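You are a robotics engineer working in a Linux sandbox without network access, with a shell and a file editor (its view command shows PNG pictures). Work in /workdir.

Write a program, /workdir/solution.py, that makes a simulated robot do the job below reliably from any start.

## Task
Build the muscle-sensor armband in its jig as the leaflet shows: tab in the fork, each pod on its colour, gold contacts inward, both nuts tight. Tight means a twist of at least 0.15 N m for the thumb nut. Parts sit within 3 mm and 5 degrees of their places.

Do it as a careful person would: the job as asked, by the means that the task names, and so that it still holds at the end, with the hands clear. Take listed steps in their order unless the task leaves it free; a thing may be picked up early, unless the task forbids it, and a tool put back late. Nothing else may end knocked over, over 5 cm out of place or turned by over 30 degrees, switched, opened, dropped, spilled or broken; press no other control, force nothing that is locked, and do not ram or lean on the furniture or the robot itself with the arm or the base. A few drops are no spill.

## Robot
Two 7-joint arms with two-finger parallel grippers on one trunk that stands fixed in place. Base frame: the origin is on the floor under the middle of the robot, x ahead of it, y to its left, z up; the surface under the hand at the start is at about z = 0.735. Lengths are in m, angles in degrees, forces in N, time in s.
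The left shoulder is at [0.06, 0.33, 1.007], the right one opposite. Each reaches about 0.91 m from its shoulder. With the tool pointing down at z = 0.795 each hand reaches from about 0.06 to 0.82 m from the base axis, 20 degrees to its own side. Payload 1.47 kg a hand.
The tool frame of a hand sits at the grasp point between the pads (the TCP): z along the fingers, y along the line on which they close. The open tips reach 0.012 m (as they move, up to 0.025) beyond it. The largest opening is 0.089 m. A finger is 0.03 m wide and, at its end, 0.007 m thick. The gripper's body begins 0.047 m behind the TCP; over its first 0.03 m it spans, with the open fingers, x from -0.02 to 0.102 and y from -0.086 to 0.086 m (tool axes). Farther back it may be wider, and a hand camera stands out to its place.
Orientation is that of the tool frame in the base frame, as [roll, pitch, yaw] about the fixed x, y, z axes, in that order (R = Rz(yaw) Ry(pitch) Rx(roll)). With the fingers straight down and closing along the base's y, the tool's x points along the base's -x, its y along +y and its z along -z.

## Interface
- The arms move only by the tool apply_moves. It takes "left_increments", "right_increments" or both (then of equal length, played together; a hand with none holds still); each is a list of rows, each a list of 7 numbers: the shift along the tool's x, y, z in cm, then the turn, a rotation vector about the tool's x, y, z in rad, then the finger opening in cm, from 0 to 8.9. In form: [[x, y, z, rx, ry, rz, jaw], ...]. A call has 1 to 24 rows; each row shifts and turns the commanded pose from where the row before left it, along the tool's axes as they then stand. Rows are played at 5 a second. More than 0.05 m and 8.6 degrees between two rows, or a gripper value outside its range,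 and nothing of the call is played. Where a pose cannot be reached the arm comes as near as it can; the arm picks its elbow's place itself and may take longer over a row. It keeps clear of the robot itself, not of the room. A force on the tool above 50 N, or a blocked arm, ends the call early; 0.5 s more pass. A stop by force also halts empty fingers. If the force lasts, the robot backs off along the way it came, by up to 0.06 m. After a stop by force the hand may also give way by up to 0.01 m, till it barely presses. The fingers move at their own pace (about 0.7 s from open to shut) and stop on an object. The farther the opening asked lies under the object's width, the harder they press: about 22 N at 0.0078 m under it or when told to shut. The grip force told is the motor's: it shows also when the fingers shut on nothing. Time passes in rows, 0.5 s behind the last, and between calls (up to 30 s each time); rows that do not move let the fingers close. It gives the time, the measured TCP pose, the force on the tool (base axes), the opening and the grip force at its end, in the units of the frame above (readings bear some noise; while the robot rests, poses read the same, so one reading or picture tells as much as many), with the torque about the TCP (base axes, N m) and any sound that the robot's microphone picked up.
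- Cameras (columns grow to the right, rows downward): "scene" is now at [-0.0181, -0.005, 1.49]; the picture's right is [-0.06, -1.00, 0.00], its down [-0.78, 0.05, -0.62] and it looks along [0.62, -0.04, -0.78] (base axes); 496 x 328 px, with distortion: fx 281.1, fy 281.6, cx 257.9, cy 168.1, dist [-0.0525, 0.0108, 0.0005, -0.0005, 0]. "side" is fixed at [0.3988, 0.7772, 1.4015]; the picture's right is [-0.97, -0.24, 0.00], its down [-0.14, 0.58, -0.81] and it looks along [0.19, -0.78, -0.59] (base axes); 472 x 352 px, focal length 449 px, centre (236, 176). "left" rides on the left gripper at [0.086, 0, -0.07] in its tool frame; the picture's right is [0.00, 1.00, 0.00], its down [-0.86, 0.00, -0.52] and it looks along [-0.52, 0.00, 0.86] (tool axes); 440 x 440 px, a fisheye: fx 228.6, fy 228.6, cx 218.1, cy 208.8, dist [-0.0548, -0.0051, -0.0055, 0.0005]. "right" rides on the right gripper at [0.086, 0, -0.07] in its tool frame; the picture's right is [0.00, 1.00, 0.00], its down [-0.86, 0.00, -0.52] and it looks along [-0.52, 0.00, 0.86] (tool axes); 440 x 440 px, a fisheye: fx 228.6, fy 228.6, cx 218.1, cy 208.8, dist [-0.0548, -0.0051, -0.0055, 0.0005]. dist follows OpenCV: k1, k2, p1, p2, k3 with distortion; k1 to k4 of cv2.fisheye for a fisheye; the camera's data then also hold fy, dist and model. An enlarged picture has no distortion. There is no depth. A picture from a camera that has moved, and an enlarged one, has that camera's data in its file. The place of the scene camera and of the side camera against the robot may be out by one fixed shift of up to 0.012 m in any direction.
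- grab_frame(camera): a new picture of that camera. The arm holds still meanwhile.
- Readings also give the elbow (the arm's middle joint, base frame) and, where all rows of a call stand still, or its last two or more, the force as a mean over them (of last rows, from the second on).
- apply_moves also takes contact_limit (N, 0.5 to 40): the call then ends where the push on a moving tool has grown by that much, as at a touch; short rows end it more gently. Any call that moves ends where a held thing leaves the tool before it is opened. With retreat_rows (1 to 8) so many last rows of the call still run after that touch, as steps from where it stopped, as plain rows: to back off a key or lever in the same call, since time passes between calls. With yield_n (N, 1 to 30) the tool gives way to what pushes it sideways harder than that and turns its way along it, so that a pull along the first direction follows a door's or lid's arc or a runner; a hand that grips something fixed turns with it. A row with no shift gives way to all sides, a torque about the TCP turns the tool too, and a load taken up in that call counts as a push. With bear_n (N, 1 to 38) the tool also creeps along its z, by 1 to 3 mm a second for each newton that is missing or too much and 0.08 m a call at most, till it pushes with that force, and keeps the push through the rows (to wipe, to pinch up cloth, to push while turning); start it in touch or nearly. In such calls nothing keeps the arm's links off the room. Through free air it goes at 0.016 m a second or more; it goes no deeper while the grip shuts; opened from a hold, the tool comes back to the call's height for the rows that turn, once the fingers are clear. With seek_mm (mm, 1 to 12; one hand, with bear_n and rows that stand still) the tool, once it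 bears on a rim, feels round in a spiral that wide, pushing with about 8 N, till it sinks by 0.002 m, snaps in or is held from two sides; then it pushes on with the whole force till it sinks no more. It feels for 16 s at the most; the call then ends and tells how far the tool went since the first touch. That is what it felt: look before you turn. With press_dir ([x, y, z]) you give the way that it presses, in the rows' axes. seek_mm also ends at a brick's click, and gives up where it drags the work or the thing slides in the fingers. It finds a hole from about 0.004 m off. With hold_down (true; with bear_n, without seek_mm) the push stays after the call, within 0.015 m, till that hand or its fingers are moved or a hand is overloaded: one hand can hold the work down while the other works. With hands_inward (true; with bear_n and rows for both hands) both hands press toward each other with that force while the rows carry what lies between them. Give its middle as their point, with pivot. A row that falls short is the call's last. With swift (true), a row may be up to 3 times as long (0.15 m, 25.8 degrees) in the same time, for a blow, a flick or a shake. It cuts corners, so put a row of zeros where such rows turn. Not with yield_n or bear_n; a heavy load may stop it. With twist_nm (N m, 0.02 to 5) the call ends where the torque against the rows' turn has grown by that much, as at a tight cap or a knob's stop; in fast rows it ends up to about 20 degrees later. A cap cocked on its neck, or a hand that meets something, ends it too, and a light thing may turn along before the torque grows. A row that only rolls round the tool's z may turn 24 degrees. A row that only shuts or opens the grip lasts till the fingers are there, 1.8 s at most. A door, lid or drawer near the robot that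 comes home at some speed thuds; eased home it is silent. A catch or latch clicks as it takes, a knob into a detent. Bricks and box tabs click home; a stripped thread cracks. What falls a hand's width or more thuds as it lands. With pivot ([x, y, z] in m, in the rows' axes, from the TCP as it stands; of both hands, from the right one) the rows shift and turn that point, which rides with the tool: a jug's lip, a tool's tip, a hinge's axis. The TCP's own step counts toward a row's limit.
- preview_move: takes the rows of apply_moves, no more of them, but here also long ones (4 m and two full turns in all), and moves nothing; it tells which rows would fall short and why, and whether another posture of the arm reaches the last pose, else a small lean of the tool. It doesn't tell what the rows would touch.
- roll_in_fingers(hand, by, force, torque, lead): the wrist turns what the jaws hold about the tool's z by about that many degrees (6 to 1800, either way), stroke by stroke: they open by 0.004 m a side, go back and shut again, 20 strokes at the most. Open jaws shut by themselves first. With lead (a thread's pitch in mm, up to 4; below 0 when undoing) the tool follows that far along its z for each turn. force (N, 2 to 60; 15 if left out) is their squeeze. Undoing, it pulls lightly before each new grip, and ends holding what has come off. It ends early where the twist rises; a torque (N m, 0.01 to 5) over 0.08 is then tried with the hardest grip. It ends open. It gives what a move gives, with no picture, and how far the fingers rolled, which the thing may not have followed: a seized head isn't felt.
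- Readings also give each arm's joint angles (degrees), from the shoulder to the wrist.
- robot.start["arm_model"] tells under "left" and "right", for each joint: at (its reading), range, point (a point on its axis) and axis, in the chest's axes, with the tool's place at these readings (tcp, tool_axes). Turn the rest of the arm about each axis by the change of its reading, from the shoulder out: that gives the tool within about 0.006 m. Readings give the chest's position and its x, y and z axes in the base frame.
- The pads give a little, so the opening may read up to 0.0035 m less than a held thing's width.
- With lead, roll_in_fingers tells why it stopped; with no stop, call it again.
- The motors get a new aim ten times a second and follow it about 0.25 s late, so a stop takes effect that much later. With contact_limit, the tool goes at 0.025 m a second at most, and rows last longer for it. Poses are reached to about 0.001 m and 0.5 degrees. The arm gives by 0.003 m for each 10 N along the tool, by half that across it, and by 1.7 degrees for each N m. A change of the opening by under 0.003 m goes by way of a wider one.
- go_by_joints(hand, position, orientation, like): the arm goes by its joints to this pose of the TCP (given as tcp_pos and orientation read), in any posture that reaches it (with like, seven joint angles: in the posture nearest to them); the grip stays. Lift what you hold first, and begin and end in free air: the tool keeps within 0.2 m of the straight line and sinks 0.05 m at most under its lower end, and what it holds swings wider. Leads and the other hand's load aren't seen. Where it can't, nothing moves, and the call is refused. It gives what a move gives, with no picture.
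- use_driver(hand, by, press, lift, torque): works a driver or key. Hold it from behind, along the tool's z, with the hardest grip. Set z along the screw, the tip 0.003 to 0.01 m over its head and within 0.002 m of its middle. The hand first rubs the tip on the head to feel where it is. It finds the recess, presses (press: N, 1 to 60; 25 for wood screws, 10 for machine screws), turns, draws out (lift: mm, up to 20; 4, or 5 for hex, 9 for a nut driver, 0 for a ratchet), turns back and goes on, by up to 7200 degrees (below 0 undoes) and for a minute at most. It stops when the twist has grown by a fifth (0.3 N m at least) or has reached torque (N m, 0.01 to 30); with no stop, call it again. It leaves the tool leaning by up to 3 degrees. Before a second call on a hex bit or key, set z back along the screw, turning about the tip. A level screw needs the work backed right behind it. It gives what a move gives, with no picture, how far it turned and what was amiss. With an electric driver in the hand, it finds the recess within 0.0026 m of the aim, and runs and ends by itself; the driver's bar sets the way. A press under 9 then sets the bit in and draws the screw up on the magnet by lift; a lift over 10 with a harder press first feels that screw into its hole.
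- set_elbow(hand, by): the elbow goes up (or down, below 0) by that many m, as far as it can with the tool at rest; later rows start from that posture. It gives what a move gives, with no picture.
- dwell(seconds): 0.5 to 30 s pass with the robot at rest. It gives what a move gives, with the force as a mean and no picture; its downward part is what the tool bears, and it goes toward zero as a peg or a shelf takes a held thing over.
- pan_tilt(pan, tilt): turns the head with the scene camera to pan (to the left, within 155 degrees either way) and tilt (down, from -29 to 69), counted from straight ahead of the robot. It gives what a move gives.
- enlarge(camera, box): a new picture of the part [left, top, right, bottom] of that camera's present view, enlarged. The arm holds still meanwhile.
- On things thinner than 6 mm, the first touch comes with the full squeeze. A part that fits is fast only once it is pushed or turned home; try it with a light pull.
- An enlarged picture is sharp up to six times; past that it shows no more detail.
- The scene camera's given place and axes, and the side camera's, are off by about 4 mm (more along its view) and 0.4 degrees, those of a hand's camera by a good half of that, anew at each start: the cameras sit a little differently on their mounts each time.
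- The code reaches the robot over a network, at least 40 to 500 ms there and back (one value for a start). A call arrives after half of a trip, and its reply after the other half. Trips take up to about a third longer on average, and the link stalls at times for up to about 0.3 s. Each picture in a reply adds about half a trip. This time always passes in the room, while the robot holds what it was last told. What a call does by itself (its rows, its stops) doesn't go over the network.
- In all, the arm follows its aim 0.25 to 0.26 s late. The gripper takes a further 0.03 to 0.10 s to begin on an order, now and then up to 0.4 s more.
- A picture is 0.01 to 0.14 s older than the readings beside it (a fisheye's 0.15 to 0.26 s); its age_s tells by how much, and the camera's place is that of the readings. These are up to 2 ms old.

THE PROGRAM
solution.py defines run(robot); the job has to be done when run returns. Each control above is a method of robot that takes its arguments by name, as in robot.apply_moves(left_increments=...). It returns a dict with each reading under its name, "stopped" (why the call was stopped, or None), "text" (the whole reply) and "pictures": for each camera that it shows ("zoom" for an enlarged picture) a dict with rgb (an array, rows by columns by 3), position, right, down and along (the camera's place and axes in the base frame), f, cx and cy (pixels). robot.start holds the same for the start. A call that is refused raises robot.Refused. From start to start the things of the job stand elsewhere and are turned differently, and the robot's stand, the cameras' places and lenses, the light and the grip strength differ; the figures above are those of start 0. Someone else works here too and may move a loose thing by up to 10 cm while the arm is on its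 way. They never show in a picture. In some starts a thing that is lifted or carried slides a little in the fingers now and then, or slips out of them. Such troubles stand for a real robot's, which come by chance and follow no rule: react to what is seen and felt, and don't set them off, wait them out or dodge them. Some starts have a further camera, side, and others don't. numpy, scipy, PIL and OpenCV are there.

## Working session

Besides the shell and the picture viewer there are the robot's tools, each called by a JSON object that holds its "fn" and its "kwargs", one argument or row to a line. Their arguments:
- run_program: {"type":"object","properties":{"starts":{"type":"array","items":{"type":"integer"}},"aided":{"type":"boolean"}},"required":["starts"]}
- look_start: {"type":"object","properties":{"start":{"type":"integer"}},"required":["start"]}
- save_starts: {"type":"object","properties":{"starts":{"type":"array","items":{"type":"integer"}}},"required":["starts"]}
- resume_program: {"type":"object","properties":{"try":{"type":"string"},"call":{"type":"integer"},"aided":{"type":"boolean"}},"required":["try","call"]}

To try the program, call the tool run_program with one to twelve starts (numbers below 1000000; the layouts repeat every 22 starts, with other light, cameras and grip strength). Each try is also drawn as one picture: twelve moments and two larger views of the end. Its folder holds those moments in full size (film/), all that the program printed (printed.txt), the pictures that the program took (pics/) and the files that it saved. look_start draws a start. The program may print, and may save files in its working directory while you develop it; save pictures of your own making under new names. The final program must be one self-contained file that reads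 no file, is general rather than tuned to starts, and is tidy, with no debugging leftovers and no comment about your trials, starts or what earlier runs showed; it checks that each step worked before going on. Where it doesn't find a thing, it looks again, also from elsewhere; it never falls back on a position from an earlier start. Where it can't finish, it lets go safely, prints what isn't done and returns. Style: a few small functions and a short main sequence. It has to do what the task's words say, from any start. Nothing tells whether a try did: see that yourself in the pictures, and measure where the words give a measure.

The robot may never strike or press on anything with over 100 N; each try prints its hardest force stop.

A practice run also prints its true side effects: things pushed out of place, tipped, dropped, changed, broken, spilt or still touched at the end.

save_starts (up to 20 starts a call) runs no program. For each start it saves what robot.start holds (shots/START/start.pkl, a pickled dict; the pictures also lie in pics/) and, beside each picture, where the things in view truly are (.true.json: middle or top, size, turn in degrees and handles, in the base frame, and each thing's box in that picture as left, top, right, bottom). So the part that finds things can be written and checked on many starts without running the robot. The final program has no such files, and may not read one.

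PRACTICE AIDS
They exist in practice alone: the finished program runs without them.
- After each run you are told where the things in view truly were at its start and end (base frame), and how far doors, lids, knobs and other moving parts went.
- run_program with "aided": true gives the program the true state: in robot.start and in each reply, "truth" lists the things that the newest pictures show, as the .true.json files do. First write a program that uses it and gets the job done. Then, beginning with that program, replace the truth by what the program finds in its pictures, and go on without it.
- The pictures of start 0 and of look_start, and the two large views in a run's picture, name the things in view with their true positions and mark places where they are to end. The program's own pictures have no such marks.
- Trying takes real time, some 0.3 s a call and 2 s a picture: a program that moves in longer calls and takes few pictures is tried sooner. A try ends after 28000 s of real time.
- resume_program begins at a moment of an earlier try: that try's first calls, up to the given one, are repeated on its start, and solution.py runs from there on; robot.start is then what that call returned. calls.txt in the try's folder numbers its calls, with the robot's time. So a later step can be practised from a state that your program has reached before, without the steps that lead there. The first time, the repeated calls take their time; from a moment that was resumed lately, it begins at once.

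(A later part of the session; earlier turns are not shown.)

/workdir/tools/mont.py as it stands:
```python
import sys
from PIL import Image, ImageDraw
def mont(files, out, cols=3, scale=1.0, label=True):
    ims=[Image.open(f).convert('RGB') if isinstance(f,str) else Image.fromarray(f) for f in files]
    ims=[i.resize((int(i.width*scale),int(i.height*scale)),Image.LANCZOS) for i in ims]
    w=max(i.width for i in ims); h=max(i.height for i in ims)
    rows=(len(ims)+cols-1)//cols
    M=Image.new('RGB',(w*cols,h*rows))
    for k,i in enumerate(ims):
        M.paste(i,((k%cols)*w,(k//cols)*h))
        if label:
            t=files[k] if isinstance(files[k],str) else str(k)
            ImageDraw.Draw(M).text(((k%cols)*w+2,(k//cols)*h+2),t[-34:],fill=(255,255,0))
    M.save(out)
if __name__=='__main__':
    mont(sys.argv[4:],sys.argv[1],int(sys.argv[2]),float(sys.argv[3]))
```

View /workdir/v/a.png

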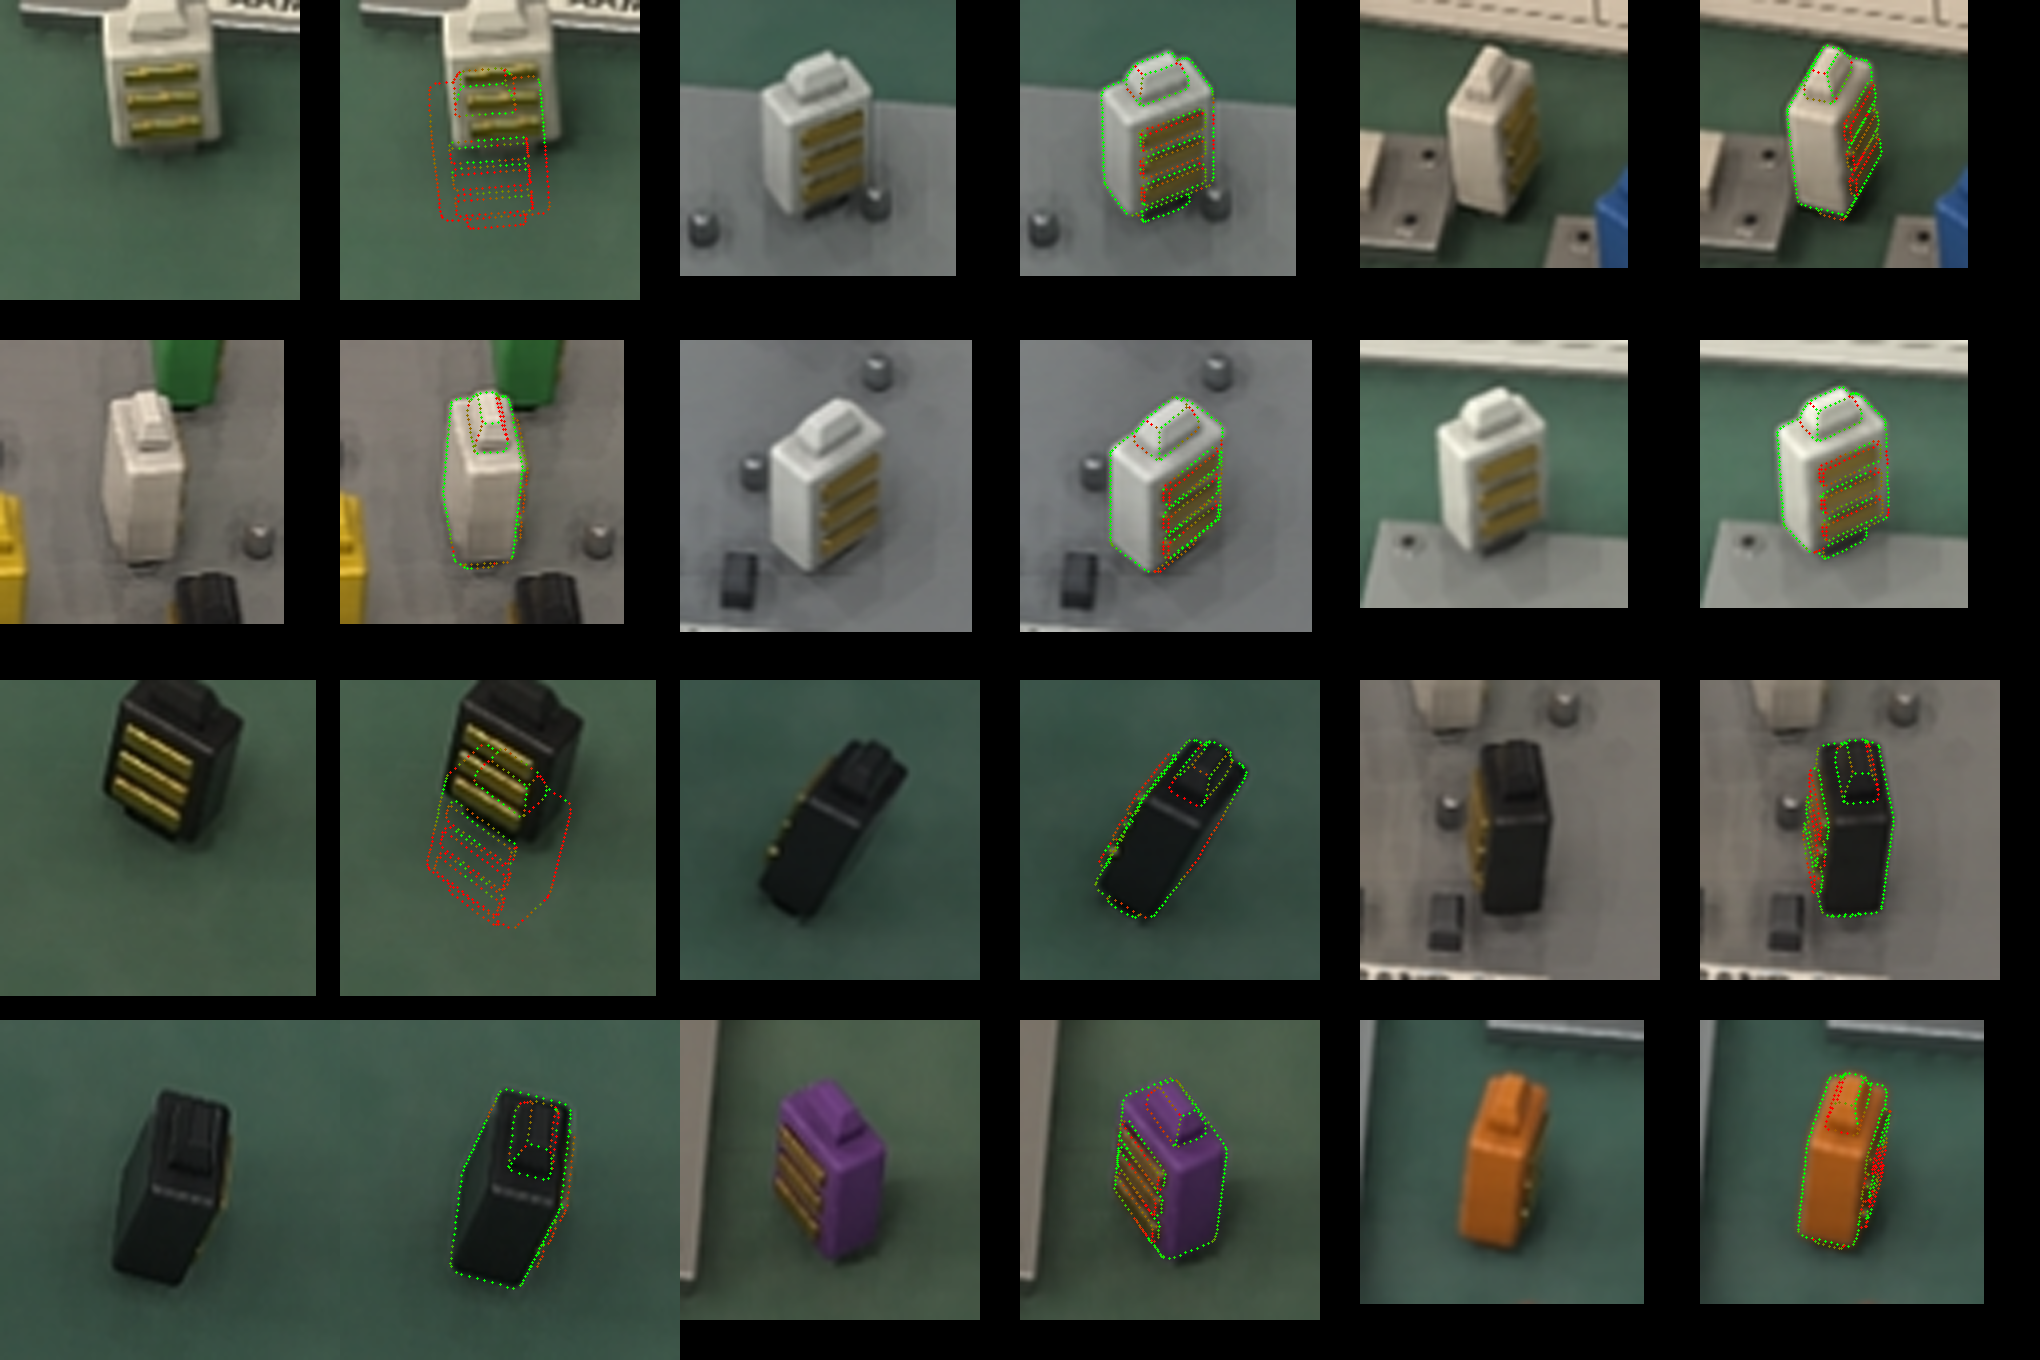

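```bash
cd /workdir; ls; ls src dev tools; cat src/a_geometry.py
```

```text
dev
pics
runs
shots
solution.py
src
start0
tools
v
dev:
base0.py
kin.py
vis0.py

src:
a_geometry.py
b_vision.py

tools:
geom.py
geom2.py
geom3.py
geom4.py
l.py
lib.py
mont.py
prep.py
r2.py
rect.py
showlog.py
t1.py
t2.py
t3.py
t4.py
t5.py
t6.py
t7.py
t8.py
t9.py
"""Builds the muscle-sensor armband in its jig.

The parts are found by fitting their shapes to camera pictures. Each is then picked, measured in
the fingers, set in its place and looked at again. Poses are 4 x 4 matrices in the base frame.
"""
import itertools
import time

import cv2
import numpy as np
from numpy.lib.stride_tricks import sliding_window_view
from scipy.spatial.transform import Rotation

X, Y, Z = np.eye(3)
TABLE = 0.735
PLATE = 0.008
# The pods in the leaflet's order, each with the angle of its slot in the ring.
SLOTS = dict(green=144, yellow=108, orange=72, red=36, black=324, white=288, purple=252, blue=216)
PITCH_CIRCLE = 53
# log(red / green), log(blue / green) and log(brightness), each less the table's: in shade and in sheen.
COLOURS = dict(
    table=[(0, 0, -0.4), (0.03, 0, 0.15)], green=[(-0.45, -0.45, -0.35), (-0.17, -0.27, 0.15)],
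    yellow=[(0.42, -1.15, 0.1), (0.38, -0.6, 0.55)], orange=[(0.85, -0.82, -0.05), (0.68, -0.38, 0.4)],
    red=[(1.25, -0.03, -0.3), (0.93, 0.05, 0.15)], black=[(0.21, 0.11, -1.1), (0.25, 0.12, -0.45)],
    white=[(0.27, 0.07, 0.35), (0.28, 0.08, 0.85)], purple=[(0.62, 0.78, -0.2), (0.52, 0.58, 0.25)],
    blue=[(-0.3, 0.6, -0.25), (-0.08, 0.48, 0.15)], teal=[(-0.6, 0.14, -0.6), (-0.45, 0.13, 0.15)],
    gold=[(0.35, -0.35, -0.45), (0.42, -0.45, 0.1)], steel=[(0.27, 0.11, 0.05), (0.27, 0.11, 0.45)])


# ---------------------------------------------------------------- poses

def unit(v):
    return v / (np.linalg.norm(v, axis=-1, keepdims=True) + 1e-12)


def turn(vector):
    return cv2.Rodrigues(np.asarray(vector, float))[0]


def about(axis, degrees):
    return turn(axis * np.radians(degrees))


def rotvec(R):
    return Rotation.from_matrix(R).as_rotvec()


def angle(a, b):
    return np.degrees(np.arccos(np.clip(unit(a) @ unit(b), -1, 1)))


def pose(p=(0, 0, 0), R=np.eye(3)):
    T = np.eye(4)
    T[:3, :3], T[:3, 3] = R, p
    return T


def carry(T, points):
    return points @ T[:3, :3].T + T[:3, 3]


def turned(T, R, pivot):
    return pose(pivot - R @ pivot, R) @ T


inv = np.linalg.inv


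# ---------------------------------------------------------------- shapes (given in mm, kept in m)

def rect(width, depth, z, x=0, y=0, radius=0):
    corners = np.array([[1, -1, 0], [1, 1, 0], [-1, 1, 0], [-1, -1, 0]])
    points = corners * [width / 2 - radius, depth / 2 - radius, 0] + [x, y, z]
    if radius:
        a = np.radians(np.arange(16) // 4 * 90 + np.arange(16) % 4 * 30 - 90)
        points = np.repeat(points, 4, 0) + radius * np.c_[np.cos(a), np.sin(a), 0 * a]
    return points


def disc(radius, z, x=0, y=0, sides=20):
    a = (np.arange(sides) + 0.5) * 2 * np.pi / sides
    return np.c_[x + radius * np.cos(a), y + radius * np.sin(a), z + 0 * a]


def hidden(points, eye, solids):
    """Which points one of the convex solids (rows of plane normal and offset) hides from the eye."""
    out = np.zeros(len(points), bool)
    for planes in solids:
        a = points @ planes[:, :3].T - planes[:, 3] + 1e-4
        b = eye @ planes[:, :3].T - planes[:, 3] + 1e-4
        t = a / np.where(a == b, 1e-12, a - b)
        out |= np.where(a > b, t, 0).max(1) < np.where(a > b, 1, t).min(1)
    return out


class Shape:
    """Points along a thing's edges, coloured spots on its faces, and the solids that it fills."""

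    def __init__(self, colour, pitch=1.5):
        self.colour, self.pitch = colour, pitch
        self.edges, self.spots, self.solids = [], [], []

    def edge(self, a, b, normal, other):
        n = max(1, round(np.linalg.norm(b - a) / self.pitch))
        for t in (np.arange(n) + 0.5) / n:
            self.edges.append(np.r_[(a + t * (b - a)) / 1000, (b - a) / n / 1000, normal, other])

    def paint(self, quad, colour, normal=Z):
        a, b, c, d = quad
        m, n = (round(np.linalg.norm(side) / self.pitch / 2.5 + 0.2) for side in (b - a, d - a))
        for s, t in itertools.product((np.arange(m) + 0.5) / max(m, 1), (np.arange(n) + 0.5) / max(n, 1)):
            p = (1 - t) * (a + s * (b - a)) + t * (d + s * (c - d))
            self.spots.append(np.r_[p / 1000, normal, list(COLOURS).index(colour)])

    def mark(self, outline, colour=None):
        for a, b in zip(outline, np.roll(outline, -1, 0)):
            self.edge(a, b, Z, Z)
        if colour:
            self.paint(outline, colour)

    def loft(self, levels, colour=None, edges=True, solid=True):
        """A body through outlines at rising heights; clockwise outlines make a hole."""
        V = np.array(levels, float)
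        W = np.roll(V, -1, 1)
        N = unit(np.cross(W[:-1] - V[:-1] + W[1:] - V[1:], V[1:] - V[:-1]))
        M = np.concatenate([0 * N[:1] - Z, N, 0 * N[:1] + Z])
        for i, k in np.ndindex(V.shape[:2]) if edges else ():
            self.edge(V[i, k], W[i, k], M[i, k], M[i + 1, k])
            if i < len(N):
                self.edge(V[i, k], V[i + 1, k], N[i, k - 1], N[i, k])
                if colour:
                    self.paint([V[i, k], W[i, k], W[i + 1, k], V[i + 1, k]], colour, N[i, k])
        if solid:
            normals = np.r_[N.reshape(-1, 3), [-Z, Z]]
            anchors = np.r_[V[:-1].reshape(-1, 3), V[[0, -1], 0]] / 1000
            self.solids.append(np.c_[normals, (normals * anchors).sum(1)])

    def finish(self):
        self.edges, self.spots = np.array(self.edges), np.array(self.spots)
        self.cloud = np.r_[self.edges[:, :3], self.spots[:, :3]]
        self.middle = np.array([0, 0, self.cloud[:, 2].max() / 2])
        self.radius = np.linalg.norm(self.cloud - self.middle, axis=1).max()
        return self

    def seen(self, eye):
        """The edge points (outline or crease) and the spots that show from the eye."""
        E, S = self.edges, self.spots
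        a, b = (((eye - E[:, :3]) * E[:, k:k + 3]).sum(1) > 0 for k in (6, 9))
        bend = (E[:, 6:9] * E[:, 9:12]).sum(1)
        E = E[(a != b) | (a & b & ((bend < 0.6) | (bend > 0.9999)))]
        S = S[(unit(eye - S[:, :3]) * S[:, 3:6]).sum(1) > 0.2]
        return [rows[~hidden(rows[:, :3], eye, self.solids)] for rows in (E, S)]


def pod_shape(colour):
    """A sensor pod standing on its foot tenon, the gold contacts toward -y."""
    s, r = Shape(colour), 1.9
    rounding = [(r * np.sin(a) + 0.01, r - r * np.cos(a)) for a in np.radians([0, 30, 60, 90])]
    levels = [(c, 9.3 + h) for c, h in rounding] + [(c, 45.3 - h) for c, h in rounding[::-1]]
    s.loft([rect(26 - 2 * (r - c), 15 - 2 * (r - c), z, radius=c) for c, z in levels], colour, solid=False)
    s.loft([rect(24.8, 13.8, z) for z in (9.9, 44.7)], edges=False)
    s.paint(rect(22, 11, 45.3), colour)
    s.loft([rect(10.4, 4.6, 0), rect(13.8, 8, 2.6), rect(13.8, 8, 9.8)], colour)
    s.loft([rect(13.8, 8, 45.3), rect(13.8, 8, 49), rect(10.4, 4.6, 54)], colour)
    for z in (17.3, 27.3, 37.3):
        s.loft([rect(18, 1.8, z + h, y=-8.4) for h in (-2.9, 2.9)], 'gold')
    return s.finish()


def band_shape(colour):
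    """The ten-sided band that both rings are made of."""
    s = Shape(colour, 2)
    outer, inner = ([disc(r / np.cos(np.pi / 10), z, sides=10) for z in (0, 10)] for r in (62, 44))
    s.loft(outer, solid=False)
    s.loft([level[::-1] for level in inner], colour, solid=False)
    for k in range(10):
        s.loft([[o[k - 1], o[k], i[k], i[k - 1]] for o, i in zip(outer, inner)], edges=False)
        s.paint(rect(16, 6, 10, x=56) @ about(Z, 36 * k + 18).T, colour)
    for a in SLOTS.values():
        s.mark(rect(8.5, 14.6, 10, x=PITCH_CIRCLE) @ about(Z, a).T)
    return s


def pod_ring_shape():
    """The pod ring with its studs along x and its tab toward -y."""
    s = band_shape('black')
    for (colour, a), x in itertools.product(SLOTS.items(), (46.15, 59.35)):
        s.mark(rect(4.1, 24, 10.2, x=x) @ about(Z, a).T, colour)
    s.loft([rect(16, 17, z, y=-72.5) for z in (0, 10)])
    for x in (-PITCH_CIRCLE, PITCH_CIRCLE):
        s.loft([disc(5, z, x, sides=12) for z in (10, 46.5)])
        s.loft([disc(r, z, x, sides=10) for r, z in ((2.45, 46.5), (2.45, 64.5), (1.45, 65.5))])
    return s.finish()


def top_ring_shape():
    s = band_shape('teal')
    for x in (-PITCH_CIRCLE, PITCH_CIRCLE):
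        s.mark(disc(3.1, 10, x, sides=12))
    return s.finish()


def nut_shape():
    s = Shape('white', 1)
    s.loft([disc(8, 0), disc(8, 5)])
    s.loft([disc(10.9, 5), disc(10.9, 13.4), disc(10.3, 14)], 'white')
    s.mark(disc(2.7, 14))
    for a in range(0, 360, 60):
        s.paint(rect(4, 4, 14, x=7) @ about(Z, a).T, 'white')
    return s.finish()


def jig_shape():
    """The jig's plate with its pins, its fork toward -y and its label, and the two racks beside it."""
    s = Shape('steel', 3)
    s.loft([rect(169, 179.2, z, y=-10) for z in (0, 8)])
    s.paint(rect(160, 160, 8, y=-4), 'steel')
    s.mark(rect(76, 10, 8.2, y=-91.2), 'white')
    for a in range(0, 360, 72):
        x, y, _ = about(Z, a) @ X * 39.6
        s.loft([disc(4, 8, x, y, 12), disc(4, 15.1, x, y, 12), disc(1.85, 18, x, y, 12)])
    for side in (-1, 1):
        s.loft([rect(7.75 - c, 11.7 - c, z, 12.35 * side, -73.5) for c, z in ((0, 8), (0, 14.9), (2.4, 18.3))])
        s.loft([rect(219, 44.2, z, 225 * side, 85) for z in (0, 8)])
        s.loft([rect(179.5, 22, z, 225 * side, 85) for z in (8, 18.3)])
        s.paint(rect(176, 20, 18.3, 225 * side, 85), 'white')
    return s.finish()


def leaflet_shape():
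    """The leaflet's board, leaning back toward +y from its foot."""
    s = Shape('white', 4)
    s.loft([rect(418, 4, 0, y=2), rect(418, 4, 265, y=145)], 'white')
    return s.finish()
```

```bash
cd /workdir; cat src/b_vision.py
```

```text
# ---------------------------------------------------------------- seeing

def sample(image, uv):
    uv = uv.astype('f4')
    return cv2.remap(image, uv[..., 0], uv[..., 1], cv2.INTER_LINEAR, borderMode=cv2.BORDER_REPLICATE)


def tints(rgb):
    rgb = rgb.astype('f4') + 10
    return np.log(np.stack([rgb[..., 0] / rgb[..., 1], rgb[..., 2] / rgb[..., 1], rgb.mean(-1)], -1))


def likeness(tint):
    """How well each pixel fits each of the COLOURS: 1 for the one that it fits best."""
    weights = np.float32([6, 6, 2.5])
    known, tint = np.float32(list(COLOURS.values())) * weights, tint * weights
    cost = np.minimum(*((known[:, k] ** 2).sum(1) - 2 * tint @ known[:, k].T for k in (0, 1)))
    return np.exp((cost.min(-1, keepdims=True) - cost) / 2)


class View:
    """A picture without distortion; its camera's mount corrects the pose that the robot told."""

    def __init__(self, camera, told, f, centre, rgb, table=None):
        self.camera, self.told, self.f, self.centre, self.rgb = camera, told, f, np.array(centre), rgb
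        self.tone = np.sqrt(rgb.astype('f4') + 8)
        if table is None:
            tint = tints(rgb[::4, ::4]).reshape(-1, 3)
            near = tint[np.abs(tint[:, :2] - [-0.25, -0.13]).max(1) < 0.15]
            table = np.median(near, 0) if len(near) > len(tint) / 10 else [-0.25, -0.13, np.median(tint[:, 2]) - 0.2]
        self.table = np.float32(table)

    @property
    def pose(self):
        return self.told @ self.camera.mount

    def project(self, points):
        d = carry(inv(self.pose), points)
        return self.centre + self.f * d[..., :2] / np.maximum(d[..., 2:], 1e-3)

    def scale(self, point):
        """Pixels to the metre at this point."""
        return self.f / carry(inv(self.pose), point)[2]

    def holds(self, uv, border=2):
        return ((uv > border) & (uv < np.array(self.rgb.shape[1::-1]) - 1 - border)).all(-1)

    def crop(self, point, radius, scale):
        k, half = min(1, scale / self.scale(point)), int(radius * min(scale, self.scale(point))) + 4
        shift = half - k * self.project(point)
        size = int(2 * half / k) + 9
        corner = np.round(self.project(point)) - size // 2
        rgb = cv2.getRectSubPix(self.rgb, (size | 1, size | 1), tuple(corner + size // 2))
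        rgb = cv2.GaussianBlur(rgb, (0, 0), 0.45 / k) if k < 0.8 else rgb
        rgb = cv2.warpAffine(rgb, np.c_[k * np.eye(2), shift + k * corner], (2 * half + 1, 2 * half + 1))
        return View(self.camera, self.told, k * self.f, k * self.centre + shift, rgb, self.table)

    def colours(self, uv):
        return likeness(tints(sample(self.rgb, uv)) - self.table)

    def outline(self, shape, T, blockers=()):
        """What should show of a shape: edge points with their pixel places, normals and lengths
        (mm), and spots with their pixel places, colours and weights."""
        eye = self.pose[:3, 3]
        E, S = shape.seen(carry(inv(T), eye))
        P, Q = carry(T, E[:, :3]), carry(T, S[:, :3])
        uv, st = self.project(P), self.project(Q)
        along = self.project(P + E[:, 3:6] @ T[:3, :3].T) - uv
        length = np.linalg.norm(along, axis=1) * 1000 / self.scale(T[:3, 3])
        area = shape.pitch ** 2 * (unit(eye - Q) * (S[:, 3:6] @ T[:3, :3].T)).sum(1)
        i, k = self.holds(uv) & ~hidden(P, eye, blockers), self.holds(st) & ~hidden(Q, eye, blockers)
        return (E[i, :3], uv[i], unit(along[i])[:, ::-1] * [1, -1], length[i]), (st[k], S[k, 6].astype(int), area[k])

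    def nearest_edges(self, uv, normal, reach):
        """How far along each normal the picture has an edge, and how clear it is (0 to 1)."""
        blur, k = max(0.7, reach / 5), np.arange(-reach - 2, reach + 3)
        line, side = uv[:, None] + k[:, None] * normal[:, None], normal[:, None, ::-1] * [1, -1]
        tone = cv2.GaussianBlur(self.tone, (0, 0), blur)
        profile = sum(sample(tone, line + a * side) for a in (-blur, 0, blur)) / 3
        g = np.linalg.norm(profile[:, 2:] - profile[:, :-2], axis=2) * max(blur, 1.2)
        a, b, c, k = g[:, :-2], g[:, 1:-1], g[:, 2:], k[2:-2]
        peak = np.where((b >= a) & (b > c), b, 0)
        best = np.arange(len(uv)), (np.sqrt(peak) * np.exp(-(k / reach) ** 2)).argmax(1)
        fine = np.clip(0.5 * (a - c)[best] / np.minimum((a - 2 * b + c)[best], -1e-6), -1, 1)
        return k[best[1]] + fine, np.clip(peak[best] / 0.5, 0, 1)


def slide(view, shape, guesses, radius):
    """Slides each guessed pose level over the picture to where edges and colours agree best."""
    middle = carry(guesses[0], shape.middle)
    view = view.crop(middle, 1.5 * shape.radius + radius, np.clip(34 / shape.radius, 700, 2000))
    tone, n = cv2.GaussianBlur(view.tone, (0, 0), 0.7), int(radius * view.scale(middle)) + 1
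    gv, gu = np.gradient(tone, axis=(0, 1))
    edges = np.array([np.linalg.norm(gu * np.cos(a) + gv * np.sin(a), axis=2) for a in np.arange(8) * np.pi / 8])
    edges = np.clip((edges - 0.8 * np.roll(edges, 4, 0)) / 0.35, 0, 1)
    edges = [(e + cv2.dilate(e, np.ones((3, 3)))) / 2 for e in edges]
    maps = np.r_[edges, likeness(tints(view.rgb) - view.table).transpose(2, 0, 1)].astype('f4') - 0.4
    windows = sliding_window_view(np.pad(maps, ((0, 0), (n, n), (n, n))), (2 * n + 1, 2 * n + 1), (1, 2))
    found = []
    for T in guesses:
        (_, uv, normal, length), (st, colour, area) = view.outline(shape, T)
        way = np.round(np.arctan2(normal[:, 1], normal[:, 0]) * 8 / np.pi).astype(int) % 8
        u, v = np.round(np.r_[uv, st]).astype(int).T
        merit = np.tensordot(np.float32(np.r_[length, area]), windows[np.r_[way, 8 + colour], v, u], 1)
        p = carry(T, shape.middle)
        pixel = view.project(p) + np.unravel_index(merit.argmax(), merit.shape)[::-1] - n
        ray, eye = view.pose[:3, :3] @ np.r_[pixel - view.centre, view.f], view.pose[:3, 3]
        found.append((merit.max(), pose(eye + ray * (p - eye)[2] / ray[2] - p) @ T))
    return [T for _, T in sorted(found, key=lambda f: -f[0])]


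def fit(views, shape, T, slack, blockers=(), mount_slack=(1e-9, 1e-9), reaches=(2.5, 1.5, 0.8, 0.5)):
    """Brings the shape's edges onto those of the pictures. slack tells how far the pose may be off:
    level (m), upward (m), tilt and turn (degrees). mount_slack lets the camera's mount move too."""
    slack = np.r_[slack[0], slack[:2], np.radians([slack[2], *slack[2:]]),
                  [mount_slack[0]] * 3, [np.radians(mount_slack[1])] * 3]
    moved, camera = np.zeros(12), views[0].camera
    for reach in reaches:
        middle, rows = carry(T, shape.middle), []
        for view in views:
            (points, uv, normal, length), _ = view.outline(shape, T, blockers)
            if len(uv):
                scale, eye, P = view.scale(middle), view.pose, carry(T, points)
                pixels = max(2, round(reach * scale / 1000))
                off, clear = view.nearest_edges(uv, normal, pixels)
                d = carry(inv(eye), P)
                g = view.f * np.c_[normal, -(normal * d[:, :2]).sum(1) / d[:, 2]] / d[:, 2:]
                w = g @ eye[:3, :3].T
                rows.append(np.c_[w, np.cross(P - middle, w), -g, -np.cross(d, g), off,
                                  clear * length / 2, np.full(len(uv), pixels / 3)])
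        if not rows:
            break
        rows, step = np.concatenate(rows), np.zeros(12)
        J, (off, weight, width) = rows[:, :12] * slack, rows[:, 12:].T
        for _ in range(6):
            w = weight / (1 + ((J @ step - off) / width) ** 2) ** 2
            step = np.linalg.solve(J.T @ (J * w[:, None]) + np.eye(12), J.T @ (w * off) - moved)
        moved += step
        step *= slack
        T = pose(step[:3]) @ turned(T, turn(step[3:6]), middle)
        camera.mount = camera.mount @ pose(step[6:9], turn(step[9:]))
    return T


def judge(view, shape, T, blockers=()):
    """How well a pose explains the picture: a sum to compare poses by, and a grade from 0 to 1."""
    (_, uv, normal, length), (st, colour, area) = view.outline(shape, T, blockers)
    if len(uv) <= len(view.outline(shape, T)[0][1]) / 3 or not len(st):
        return -np.inf, 0
    width = max(1.2, view.scale(T[:3, 3]) * 0.0004)
    off, clear = view.nearest_edges(uv, normal, round(2 * width))
    edge = clear * np.exp(-(off / width) ** 2)
    tint = view.colours(st[None])[0, np.arange(len(st)), colour]
    own = area * (colour == list(COLOURS).index(shape.colour)) + 1e-9
    grade = np.average(edge, weights=length) * np.average(tint, weights=own) ** 0.5
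    return length @ (edge - 0.5) + area @ (tint - 0.4), grade


def locate(view, shape, guesses, radius, slack, blockers=(), tries=4):
    """The pose near one of the guesses that explains the picture best, with its merit and grade."""
    poses = [fit([view], shape, T, slack, blockers) for T in slide(view, shape, guesses, radius)[:tries]]
    return max(((T, *judge(view, shape, T, blockers)) for T in poses), key=lambda found: found[1])


def stitch(camera, pictures):
    """One view from enlarged pictures that a camera took from one place."""
    first = pictures[0]
    f, boxes = first['f'], []
    for p in pictures:
        boxes.append((np.array([[0, 0], p['rgb'].shape[1::-1]]) - [p['cx'], p['cy']]) * f / p['f'])
    low = np.min(boxes, (0, 1))
    size = np.round(np.max(boxes, (0, 1)) - low).astype(int)
    rgb, filled = np.zeros((*size[::-1], 3), 'f4'), np.zeros(size[::-1], bool)
    for p, box in zip(pictures, boxes):
        M = np.c_[np.eye(2) * f / p['f'], box[0] - low]
        tile = cv2.warpAffine(np.float32(p['rgb']) + 1, M, size, borderMode=cv2.BORDER_REPLICATE)
        inside = cv2.warpAffine(np.ones(p['rgb'].shape[:2], 'u1'), M, size, flags=cv2.INTER_NEAREST) > 0
        gain = np.median(rgb[inside & filled] / tile[inside & filled]) if (inside & filled).any() else 1
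        rgb[~filled] = gain * tile[~filled]
        filled |= inside
    return View(camera, picture_pose(first), f, -low, rgb - 1)


def picture_pose(picture):
    axes = np.array([picture['right'], picture['down'], picture['along']]).T
    return pose(picture['position'], Rotation.from_matrix(axes).as_matrix())


def table_map(view, colour, height=0):
    """A grid over the table, and how much of the colour the view shows at each of its points."""
    grid = np.stack(np.meshgrid(np.arange(0.25, 1, 0.004), np.arange(-0.55, 0.7, 0.004), TABLE + height), -1)[:, :, 0]
    uv = view.project(grid)
    return grid, view.colours(uv)[..., list(COLOURS).index(colour)] * view.holds(uv)


def likely_places(view, shape):
    """The places where the shape's colour gathers in a patch or band of its size, best first."""
    grid, colour = table_map(view, shape.colour, shape.spots[:, 2].mean())
    own = shape.spots[shape.spots[:, 6] == list(COLOURS).index(shape.colour)]
    low, high = np.percentile(np.linalg.norm(own[:, :2], axis=1), (0, 90)) / 0.004
    r = np.hypot(*np.mgrid[-32:33, -32:33])
    inside, outside = (r > low - 2) & (r < high), (r > high + 2) & (r < high + 6) | (r < low - 4)
    heat = cv2.filter2D(colour, -1, inside / inside.sum() - 0.8 * outside / outside.sum())
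    for _ in range(40):
        if heat.max() < 0.22:
            return
        place = grid.reshape(-1, 3)[heat.argmax()]
        heat[np.abs(grid - place).max(2) < 0.035] = 0
        yield place


def resting(shape, place, floor, rests, yaws):
    """The poses in which a shape may rest with its middle over a place."""
    poses = []
    for rest, yaw in itertools.product(rests, yaws):
        R = about(Z, yaw) @ rest
        poses.append(pose([*(place - R @ shape.middle)[:2], floor - (shape.cloud @ R[2]).min()], R))
    return poses
```

```bash
cd /workdir; cat dev/base0.py dev/kin.py tools/lib.py tools/t7.py
```

```text
import time, pickle
import numpy as np, cv2
from scipy.spatial.transform import Rotation as Rot

def down(yaw, tilt=0.0):
    """tool x horizontal direction = yaw (deg); tilt about tool y"""
    c, s = np.cos(np.radians(yaw)), np.sin(np.radians(yaw))
    R = np.array([[c, s, 0], [s, -c, 0], [0, 0, -1.0]])
    return R @ Rot.from_euler('y', tilt, degrees=True).as_matrix()

class Bot:
    def __init__(s, robot):
        s.r = robot; s.last = robot.start; s.jaw = {'left': 8.9, 'right': 8.9}; s.log = []
    def pose(s, h):
        return np.array(s.last[h + '_tcp_pos']), Rot.from_euler('xyz', s.last[h + '_orientation'], degrees=True).as_matrix()
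    def rows(s, p0, R0, p1, R1, jaw, step=0.04, turn=8.0):
        rv = Rot.from_matrix(R0.T @ R1).as_rotvec()
        n = int(max(1, np.ceil(np.linalg.norm(p1 - p0) / step), np.ceil(np.degrees(np.linalg.norm(rv)) / turn)))
        out = []; R = R0
        for i in range(n):
            out.append([*(R.T @ (p1 - p0) / n * 100), *(rv / n), jaw])
            R = R @ Rot.from_rotvec(rv / n).as_matrix()
        return [[float(x) for x in r] for r in out]
    def move(s, h, p, R=None, jaw=None, step=0.04, **kw):
        p0, R0 = s.pose(h)
        if R is None: R = R0
        if jaw is not None: s.jaw[h] = jaw
        rows = s.rows(p0, R0, np.array(p, float), R, s.jaw[h], step)
        for i in range(0, len(rows), 24):
            t = time.time()
            s.last = s.r.apply_moves(**{h + '_increments': rows[i:i + 24]}, **kw)
            q, Q = s.pose(h)
            print('move', h, len(rows), 'err mm', np.round((q - p) * 1000, 1), 'deg', np.round(Rot.from_matrix(Q @ R.T).as_rotvec(degrees=True), 2), 'F', s.last[h+'_force'], 'gap', s.last[h+'_finger_gap'], s.last[h+'_grasp_force'], 'q', s.last[h + '_joint angles'], s.last['stopped'], list(s.last['pictures']), 't %.1f' % s.last['time_s'], 'real %.1f' % (time.time() - t))
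        return s.last
    def zoom(s, h, X, half, tag=''):
        """enlarged picture of hand camera h round world point X, half size in m"""
        if h in ('left', 'right'):
            p, R = s.pose(h)
            C = p + R @ [0.086, 0, -0.07]
            A = R @ np.array([[0, 1, 0], [-0.8562, 0, -0.5166], [-0.5166, 0, 0.8562]]).T
            c = s.r.start['pictures'][h]
            d = A.T @ (np.array(X) - C)
            th = np.arctan2(np.hypot(d[0], d[1]), d[2])
            k = c['dist']; r = th * (1 + k[0] * th**2 + k[1] * th**4 + k[2] * th**6 + k[3] * th**8)
            u = np.array([c['cx'], c['cy']]) + c['f'] * r * d[:2] / max(np.hypot(d[0], d[1]), 1e-9)
            w = c['f'] * half / np.linalg.norm(d)
        box = [int(u[0] - w), int(u[1] - w), int(u[0] + w), int(u[1] + w)]
        t = time.time()
        r = s.r.enlarge(camera=h, box=box)
        z = r['pictures']['zoom']
        print('zoom', tag, box, r['text'], {k: v for k, v in z.items() if k != 'rgb'}, z['rgb'].shape, 'real %.1f' % (time.time() - t))
        s.log.append(dict(tag=tag, hand=h, pose=s.pose(h), pic=z, X=X))
        return z
    def save(s, name='log.pkl'):
        pickle.dump(s.log, open(name, 'wb'))
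    def joints(s, h, p, R, like=None):
        t = time.time()
        kw = dict(like=like) if like is not None else {}
        try:
            s.last = s.r.go_by_joints(hand=h, position=[float(x) for x in p], orientation=[float(x) for x in Rot.from_matrix(R).as_euler('xyz', degrees=True)], **kw)
        except s.r.Refused as e:
            print('REFUSED', e); return False
        q, Q = s.pose(h)
        print('joints', h, 'err mm', np.round((q - p) * 1000, 1), 'deg', np.round(Rot.from_matrix(Q @ R.T).as_rotvec(degrees=True), 2), 'q', s.last[h + '_joint angles'], s.last['stopped'], 't %.1f' % s.last['time_s'], 'real %.1f' % (time.time() - t))
        return True
    def view(s, h, X, yaw, dist=0.2, tilt=0.0, off=0.0):
        R = down(yaw, tilt)
        a = np.radians(31.1 + off)
        d = R @ [-np.sin(a), 0, np.cos(a)]
        C = np.array(X) - d * dist
        return C - R @ [0.086, 0, -0.07], R
def turn(v):
    return cv2.Rodrigues(np.asarray(v, float))[0]

def rotvec(R):
    return Rot.from_matrix(R).as_rotvec()

class Kin:
    def __init__(self, start, name):
        m = start['arm_model'][name]
        A, o = np.array(start['chest axes']).T, np.array(start['chest position'])
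        self.at = np.radians(m['at'])
        self.range = np.radians(m['range'])
        self.points = np.array(m['point']) @ A.T + o
        self.axes = np.array(m['axis']) @ A.T
        self.axes /= np.linalg.norm(self.axes, axis=1)[:, None]
        self.tcp = A @ m['tcp'] + o
        self.tool = A @ np.array(m['tool_axes']).T
        self.shoulder = self.points[0]
        self.side = 1 if name == 'left' else -1
    def forward(self, q):
        R, t, points, axes = np.eye(3), np.zeros(3), [], []
        for a, p, d in zip(self.axes, self.points, q - self.at):
            points.append(R @ p + t); axes.append(R @ a)
            R = R @ turn(a * d)
            t = points[-1] - R @ p
        return R @ self.tcp + t, R @ self.tool, np.array(points), np.array(axes)
    def solve(self, p, R, q, free):
        q = q.copy()
        for _ in range(40):
            p1, R1, points, axes = self.forward(q)
            e = np.r_[p - p1, 0.3 * rotvec(R @ R1.T)]
            n = np.linalg.norm(e)
            if n < 2e-4:
                return q
            J = np.c_[np.cross(axes, p1 - points), 0.3 * axes].T[:, free]
            d = J.T @ np.linalg.solve(J @ J.T + (1e-6 + 0.02 * n * n) * np.eye(6), e)
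            q[free] += d * min(1, 0.5 / np.abs(d).max())
        return None
    def posture(self, p, R, swivels=(0, 25, -25, 50, -50)):
        d = p - 0.2 * R[:, 2] - self.shoulder
        az = np.arctan2(d[1], d[0])
        for sw in np.radians(swivels):
            q = np.radians([0, 25., 0, 95, 0, 60, 0]); q[2] = sw; q[0] = -self.side * az
            R1 = self.forward(q)[1]
            Rr = R1.T @ R
            q[6] = -self.side*np.arctan2(Rr[1, 0] - Rr[0, 1], Rr[0, 0] + Rr[1, 1])
            q = self.solve(p, R, q, [0, 1, 3, 4, 5, 6])
            if q is None: 
                if sw == 0: return None
                continue
            q = (q + np.pi) % (2 * np.pi) - np.pi
            if np.all(q > self.range[:, 0] + 0.08) and np.all(q < self.range[:, 1] - 0.08):
                return q
        return None
import pickle,sys,json,glob,os,time,numpy as np,cv2
sys.path.insert(0,'/workdir/tools')
from mont import mont
np.set_printoptions(suppress=True,precision=3,linewidth=190)
class Cam:
    def __init__(s): s.mount=np.eye(4)
def draw(v,items,scale=2,box=None):
    im=cv2.resize((255*(np.clip(v.rgb,0,255)/255.)**0.8).astype('u1'),None,fx=scale,fy=scale,interpolation=cv2.INTER_CUBIC)
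    for it in items:
        (_,uv,_,_),_=v.outline(it[0],it[1],it[2] if len(it)>2 else ())
        for u in np.round((uv+0.5)*scale-0.5).astype(int): im[u[1]:u[1]+1+(scale>1.4),u[0]:u[0]+1+(scale>1.4)]=(255,0,255)
    return im
def truth(s):
    T=json.load(open(f'/workdir/shots/{s}/pics/000_scene.true.json'))['things']
    return T
exec(open('tools/lib.py').read())
for f in ('a_geometry','b_vision'): exec(open(f'src/{f}.py').read())
names='red orange yellow green blue purple white black'.split()
S={c:pod_shape(c) for c in names}; S.update(ring=pod_ring_shape(),top=top_ring_shape(),nut=nut_shape(),jig=jig_shape(),leaf=leaflet_shape())
I=[np.eye(3)]; POD=I+[about(X,90)@about(Z,a) for a in (0,90,180,270)]
def solids(sh,T): return [np.c_[p[:,:3]@T[:3,:3].T,p[:,3]+p[:,:3]@T[:3,:3].T@T[:3,3]] for p in sh.solids]
ims=[]
for s in map(int,sys.argv[1:]):
    d=pickle.load(open(f'runs/006_start{s}/tiles.pkl','rb')); v=stitch(Cam(),d['tiles']); T=truth(s); items=[]
    t0=time.time()
    p=next(likely_places(v,S['jig']))
    Js,m,g=locate(v,S['jig'],[pose([*p[:2],TABLE+h],about(Z,a)) for h in (-0.016,0,0.016) for a in range(-100,-79,2)],0.06,(0.02,0.02,0.4,5),tries=2)
    eye=v.pose[:3,3]; J=pose(eye+(Js[:3,3]-eye)*(TABLE-eye[2])/(Js[2,3]-eye[2]),about(Z,np.degrees(np.arctan2(Js[1,0],Js[0,0]))))
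    v.camera.mount=inv(v.told)@J@inv(Js)@v.pose
    print(s,'jig',Js[:3,3],J[:3,3],round(g,2),v.camera.mount[:3,3]*1000,np.degrees(rotvec(v.camera.mount[:3,:3])),round(time.time()-t0,1))
    items.append((S['jig'],J))
    p=d['scene']; K=np.array([[p['f'],0,p['cx']],[0,p['fy'],p['cy']],[0,0,1]]); K2=np.array([[600,0,350],[0,600,400],[0,0,1]])
    w=View(v.camera,v.told,600,(350,400),cv2.remap(p['rgb'],*cv2.initUndistortRectifyMap(K,p['dist'],None,K2,(700,600),cv2.CV_32FC1),cv2.INTER_CUBIC))
    L,m,g=locate(w,S['leaf'],[J@pose([0,0.16,0],about(Z,a)) for a in range(-10,11,2)],0.08,(0.02,1e-4,0.2,5),tries=2); items.append((S['leaf'],L)); print('   leaf',(inv(J)@L)[:3,3],np.degrees(rotvec((inv(J)@L)[:3,:3])),round(g,2),round(time.time()-t0,1))
    B=solids(S['jig'],J)+solids(S['leaf'],L)
    for c in ['ring','top']+names+['nut']:
        t0=time.time(); r=[]
        for p in likely_places(v,S[c]):
            if hidden(p[None],eye,B)[0]: continue
            q=carry(inv(J),p); floor=TABLE+PLATE*(abs(q[0])<0.085 and abs(q[1]+0.01)<0.09)
            g=resting(S[c],p,floor,POD if c in names else I,{'nut':[0],'top':range(0,180,6),'ring':range(0,360,6)}.get(c,range(0,360,20)))
            r.append(locate(v,S[c],g,0.022,(0.02,1e-4,0.01,10),B,tries=3))
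            if hidden(carry(r[-1][0],S[c].middle[None]),eye,B)[0]: r.pop(); continue
            if c not in('white','black','nut') and r[-1][2]>0.7: break
        o=np.argsort([-x[2] for x in r])
        for k in o[:1+(c=='nut')]: items.append((S[c],r[k][0]))
        P=r[o[0]][0]; mid=carry(P,S[c].middle); tr=min(T,key=lambda t:np.linalg.norm(mid[:2]-t['centre'][:2]))
        other=[k for k in o if np.linalg.norm(r[k][0][:2,3]-P[:2,3])>0.03]
        print('  ',c,tr['name'],((mid-tr['centre'])*1000).round(),'yaw',round((np.degrees(np.arctan2(P[1,0],P[0,0]))-tr['yaw']+(180 if c in names else 0)+180)%360-180),'tilt',round(angle(P[:3,2],Z)),tr['tilt'],'rank',o[0],len(r),'grade %.2f'%r[o[0]][2],['%.2f'%r[k][2] for k in other[:3]],round(time.time()-t0,1))
    sys.stdout.flush(); cv2.imwrite(f'v/s{s}.png',draw(v,items,1.5)[...,::-1])
```

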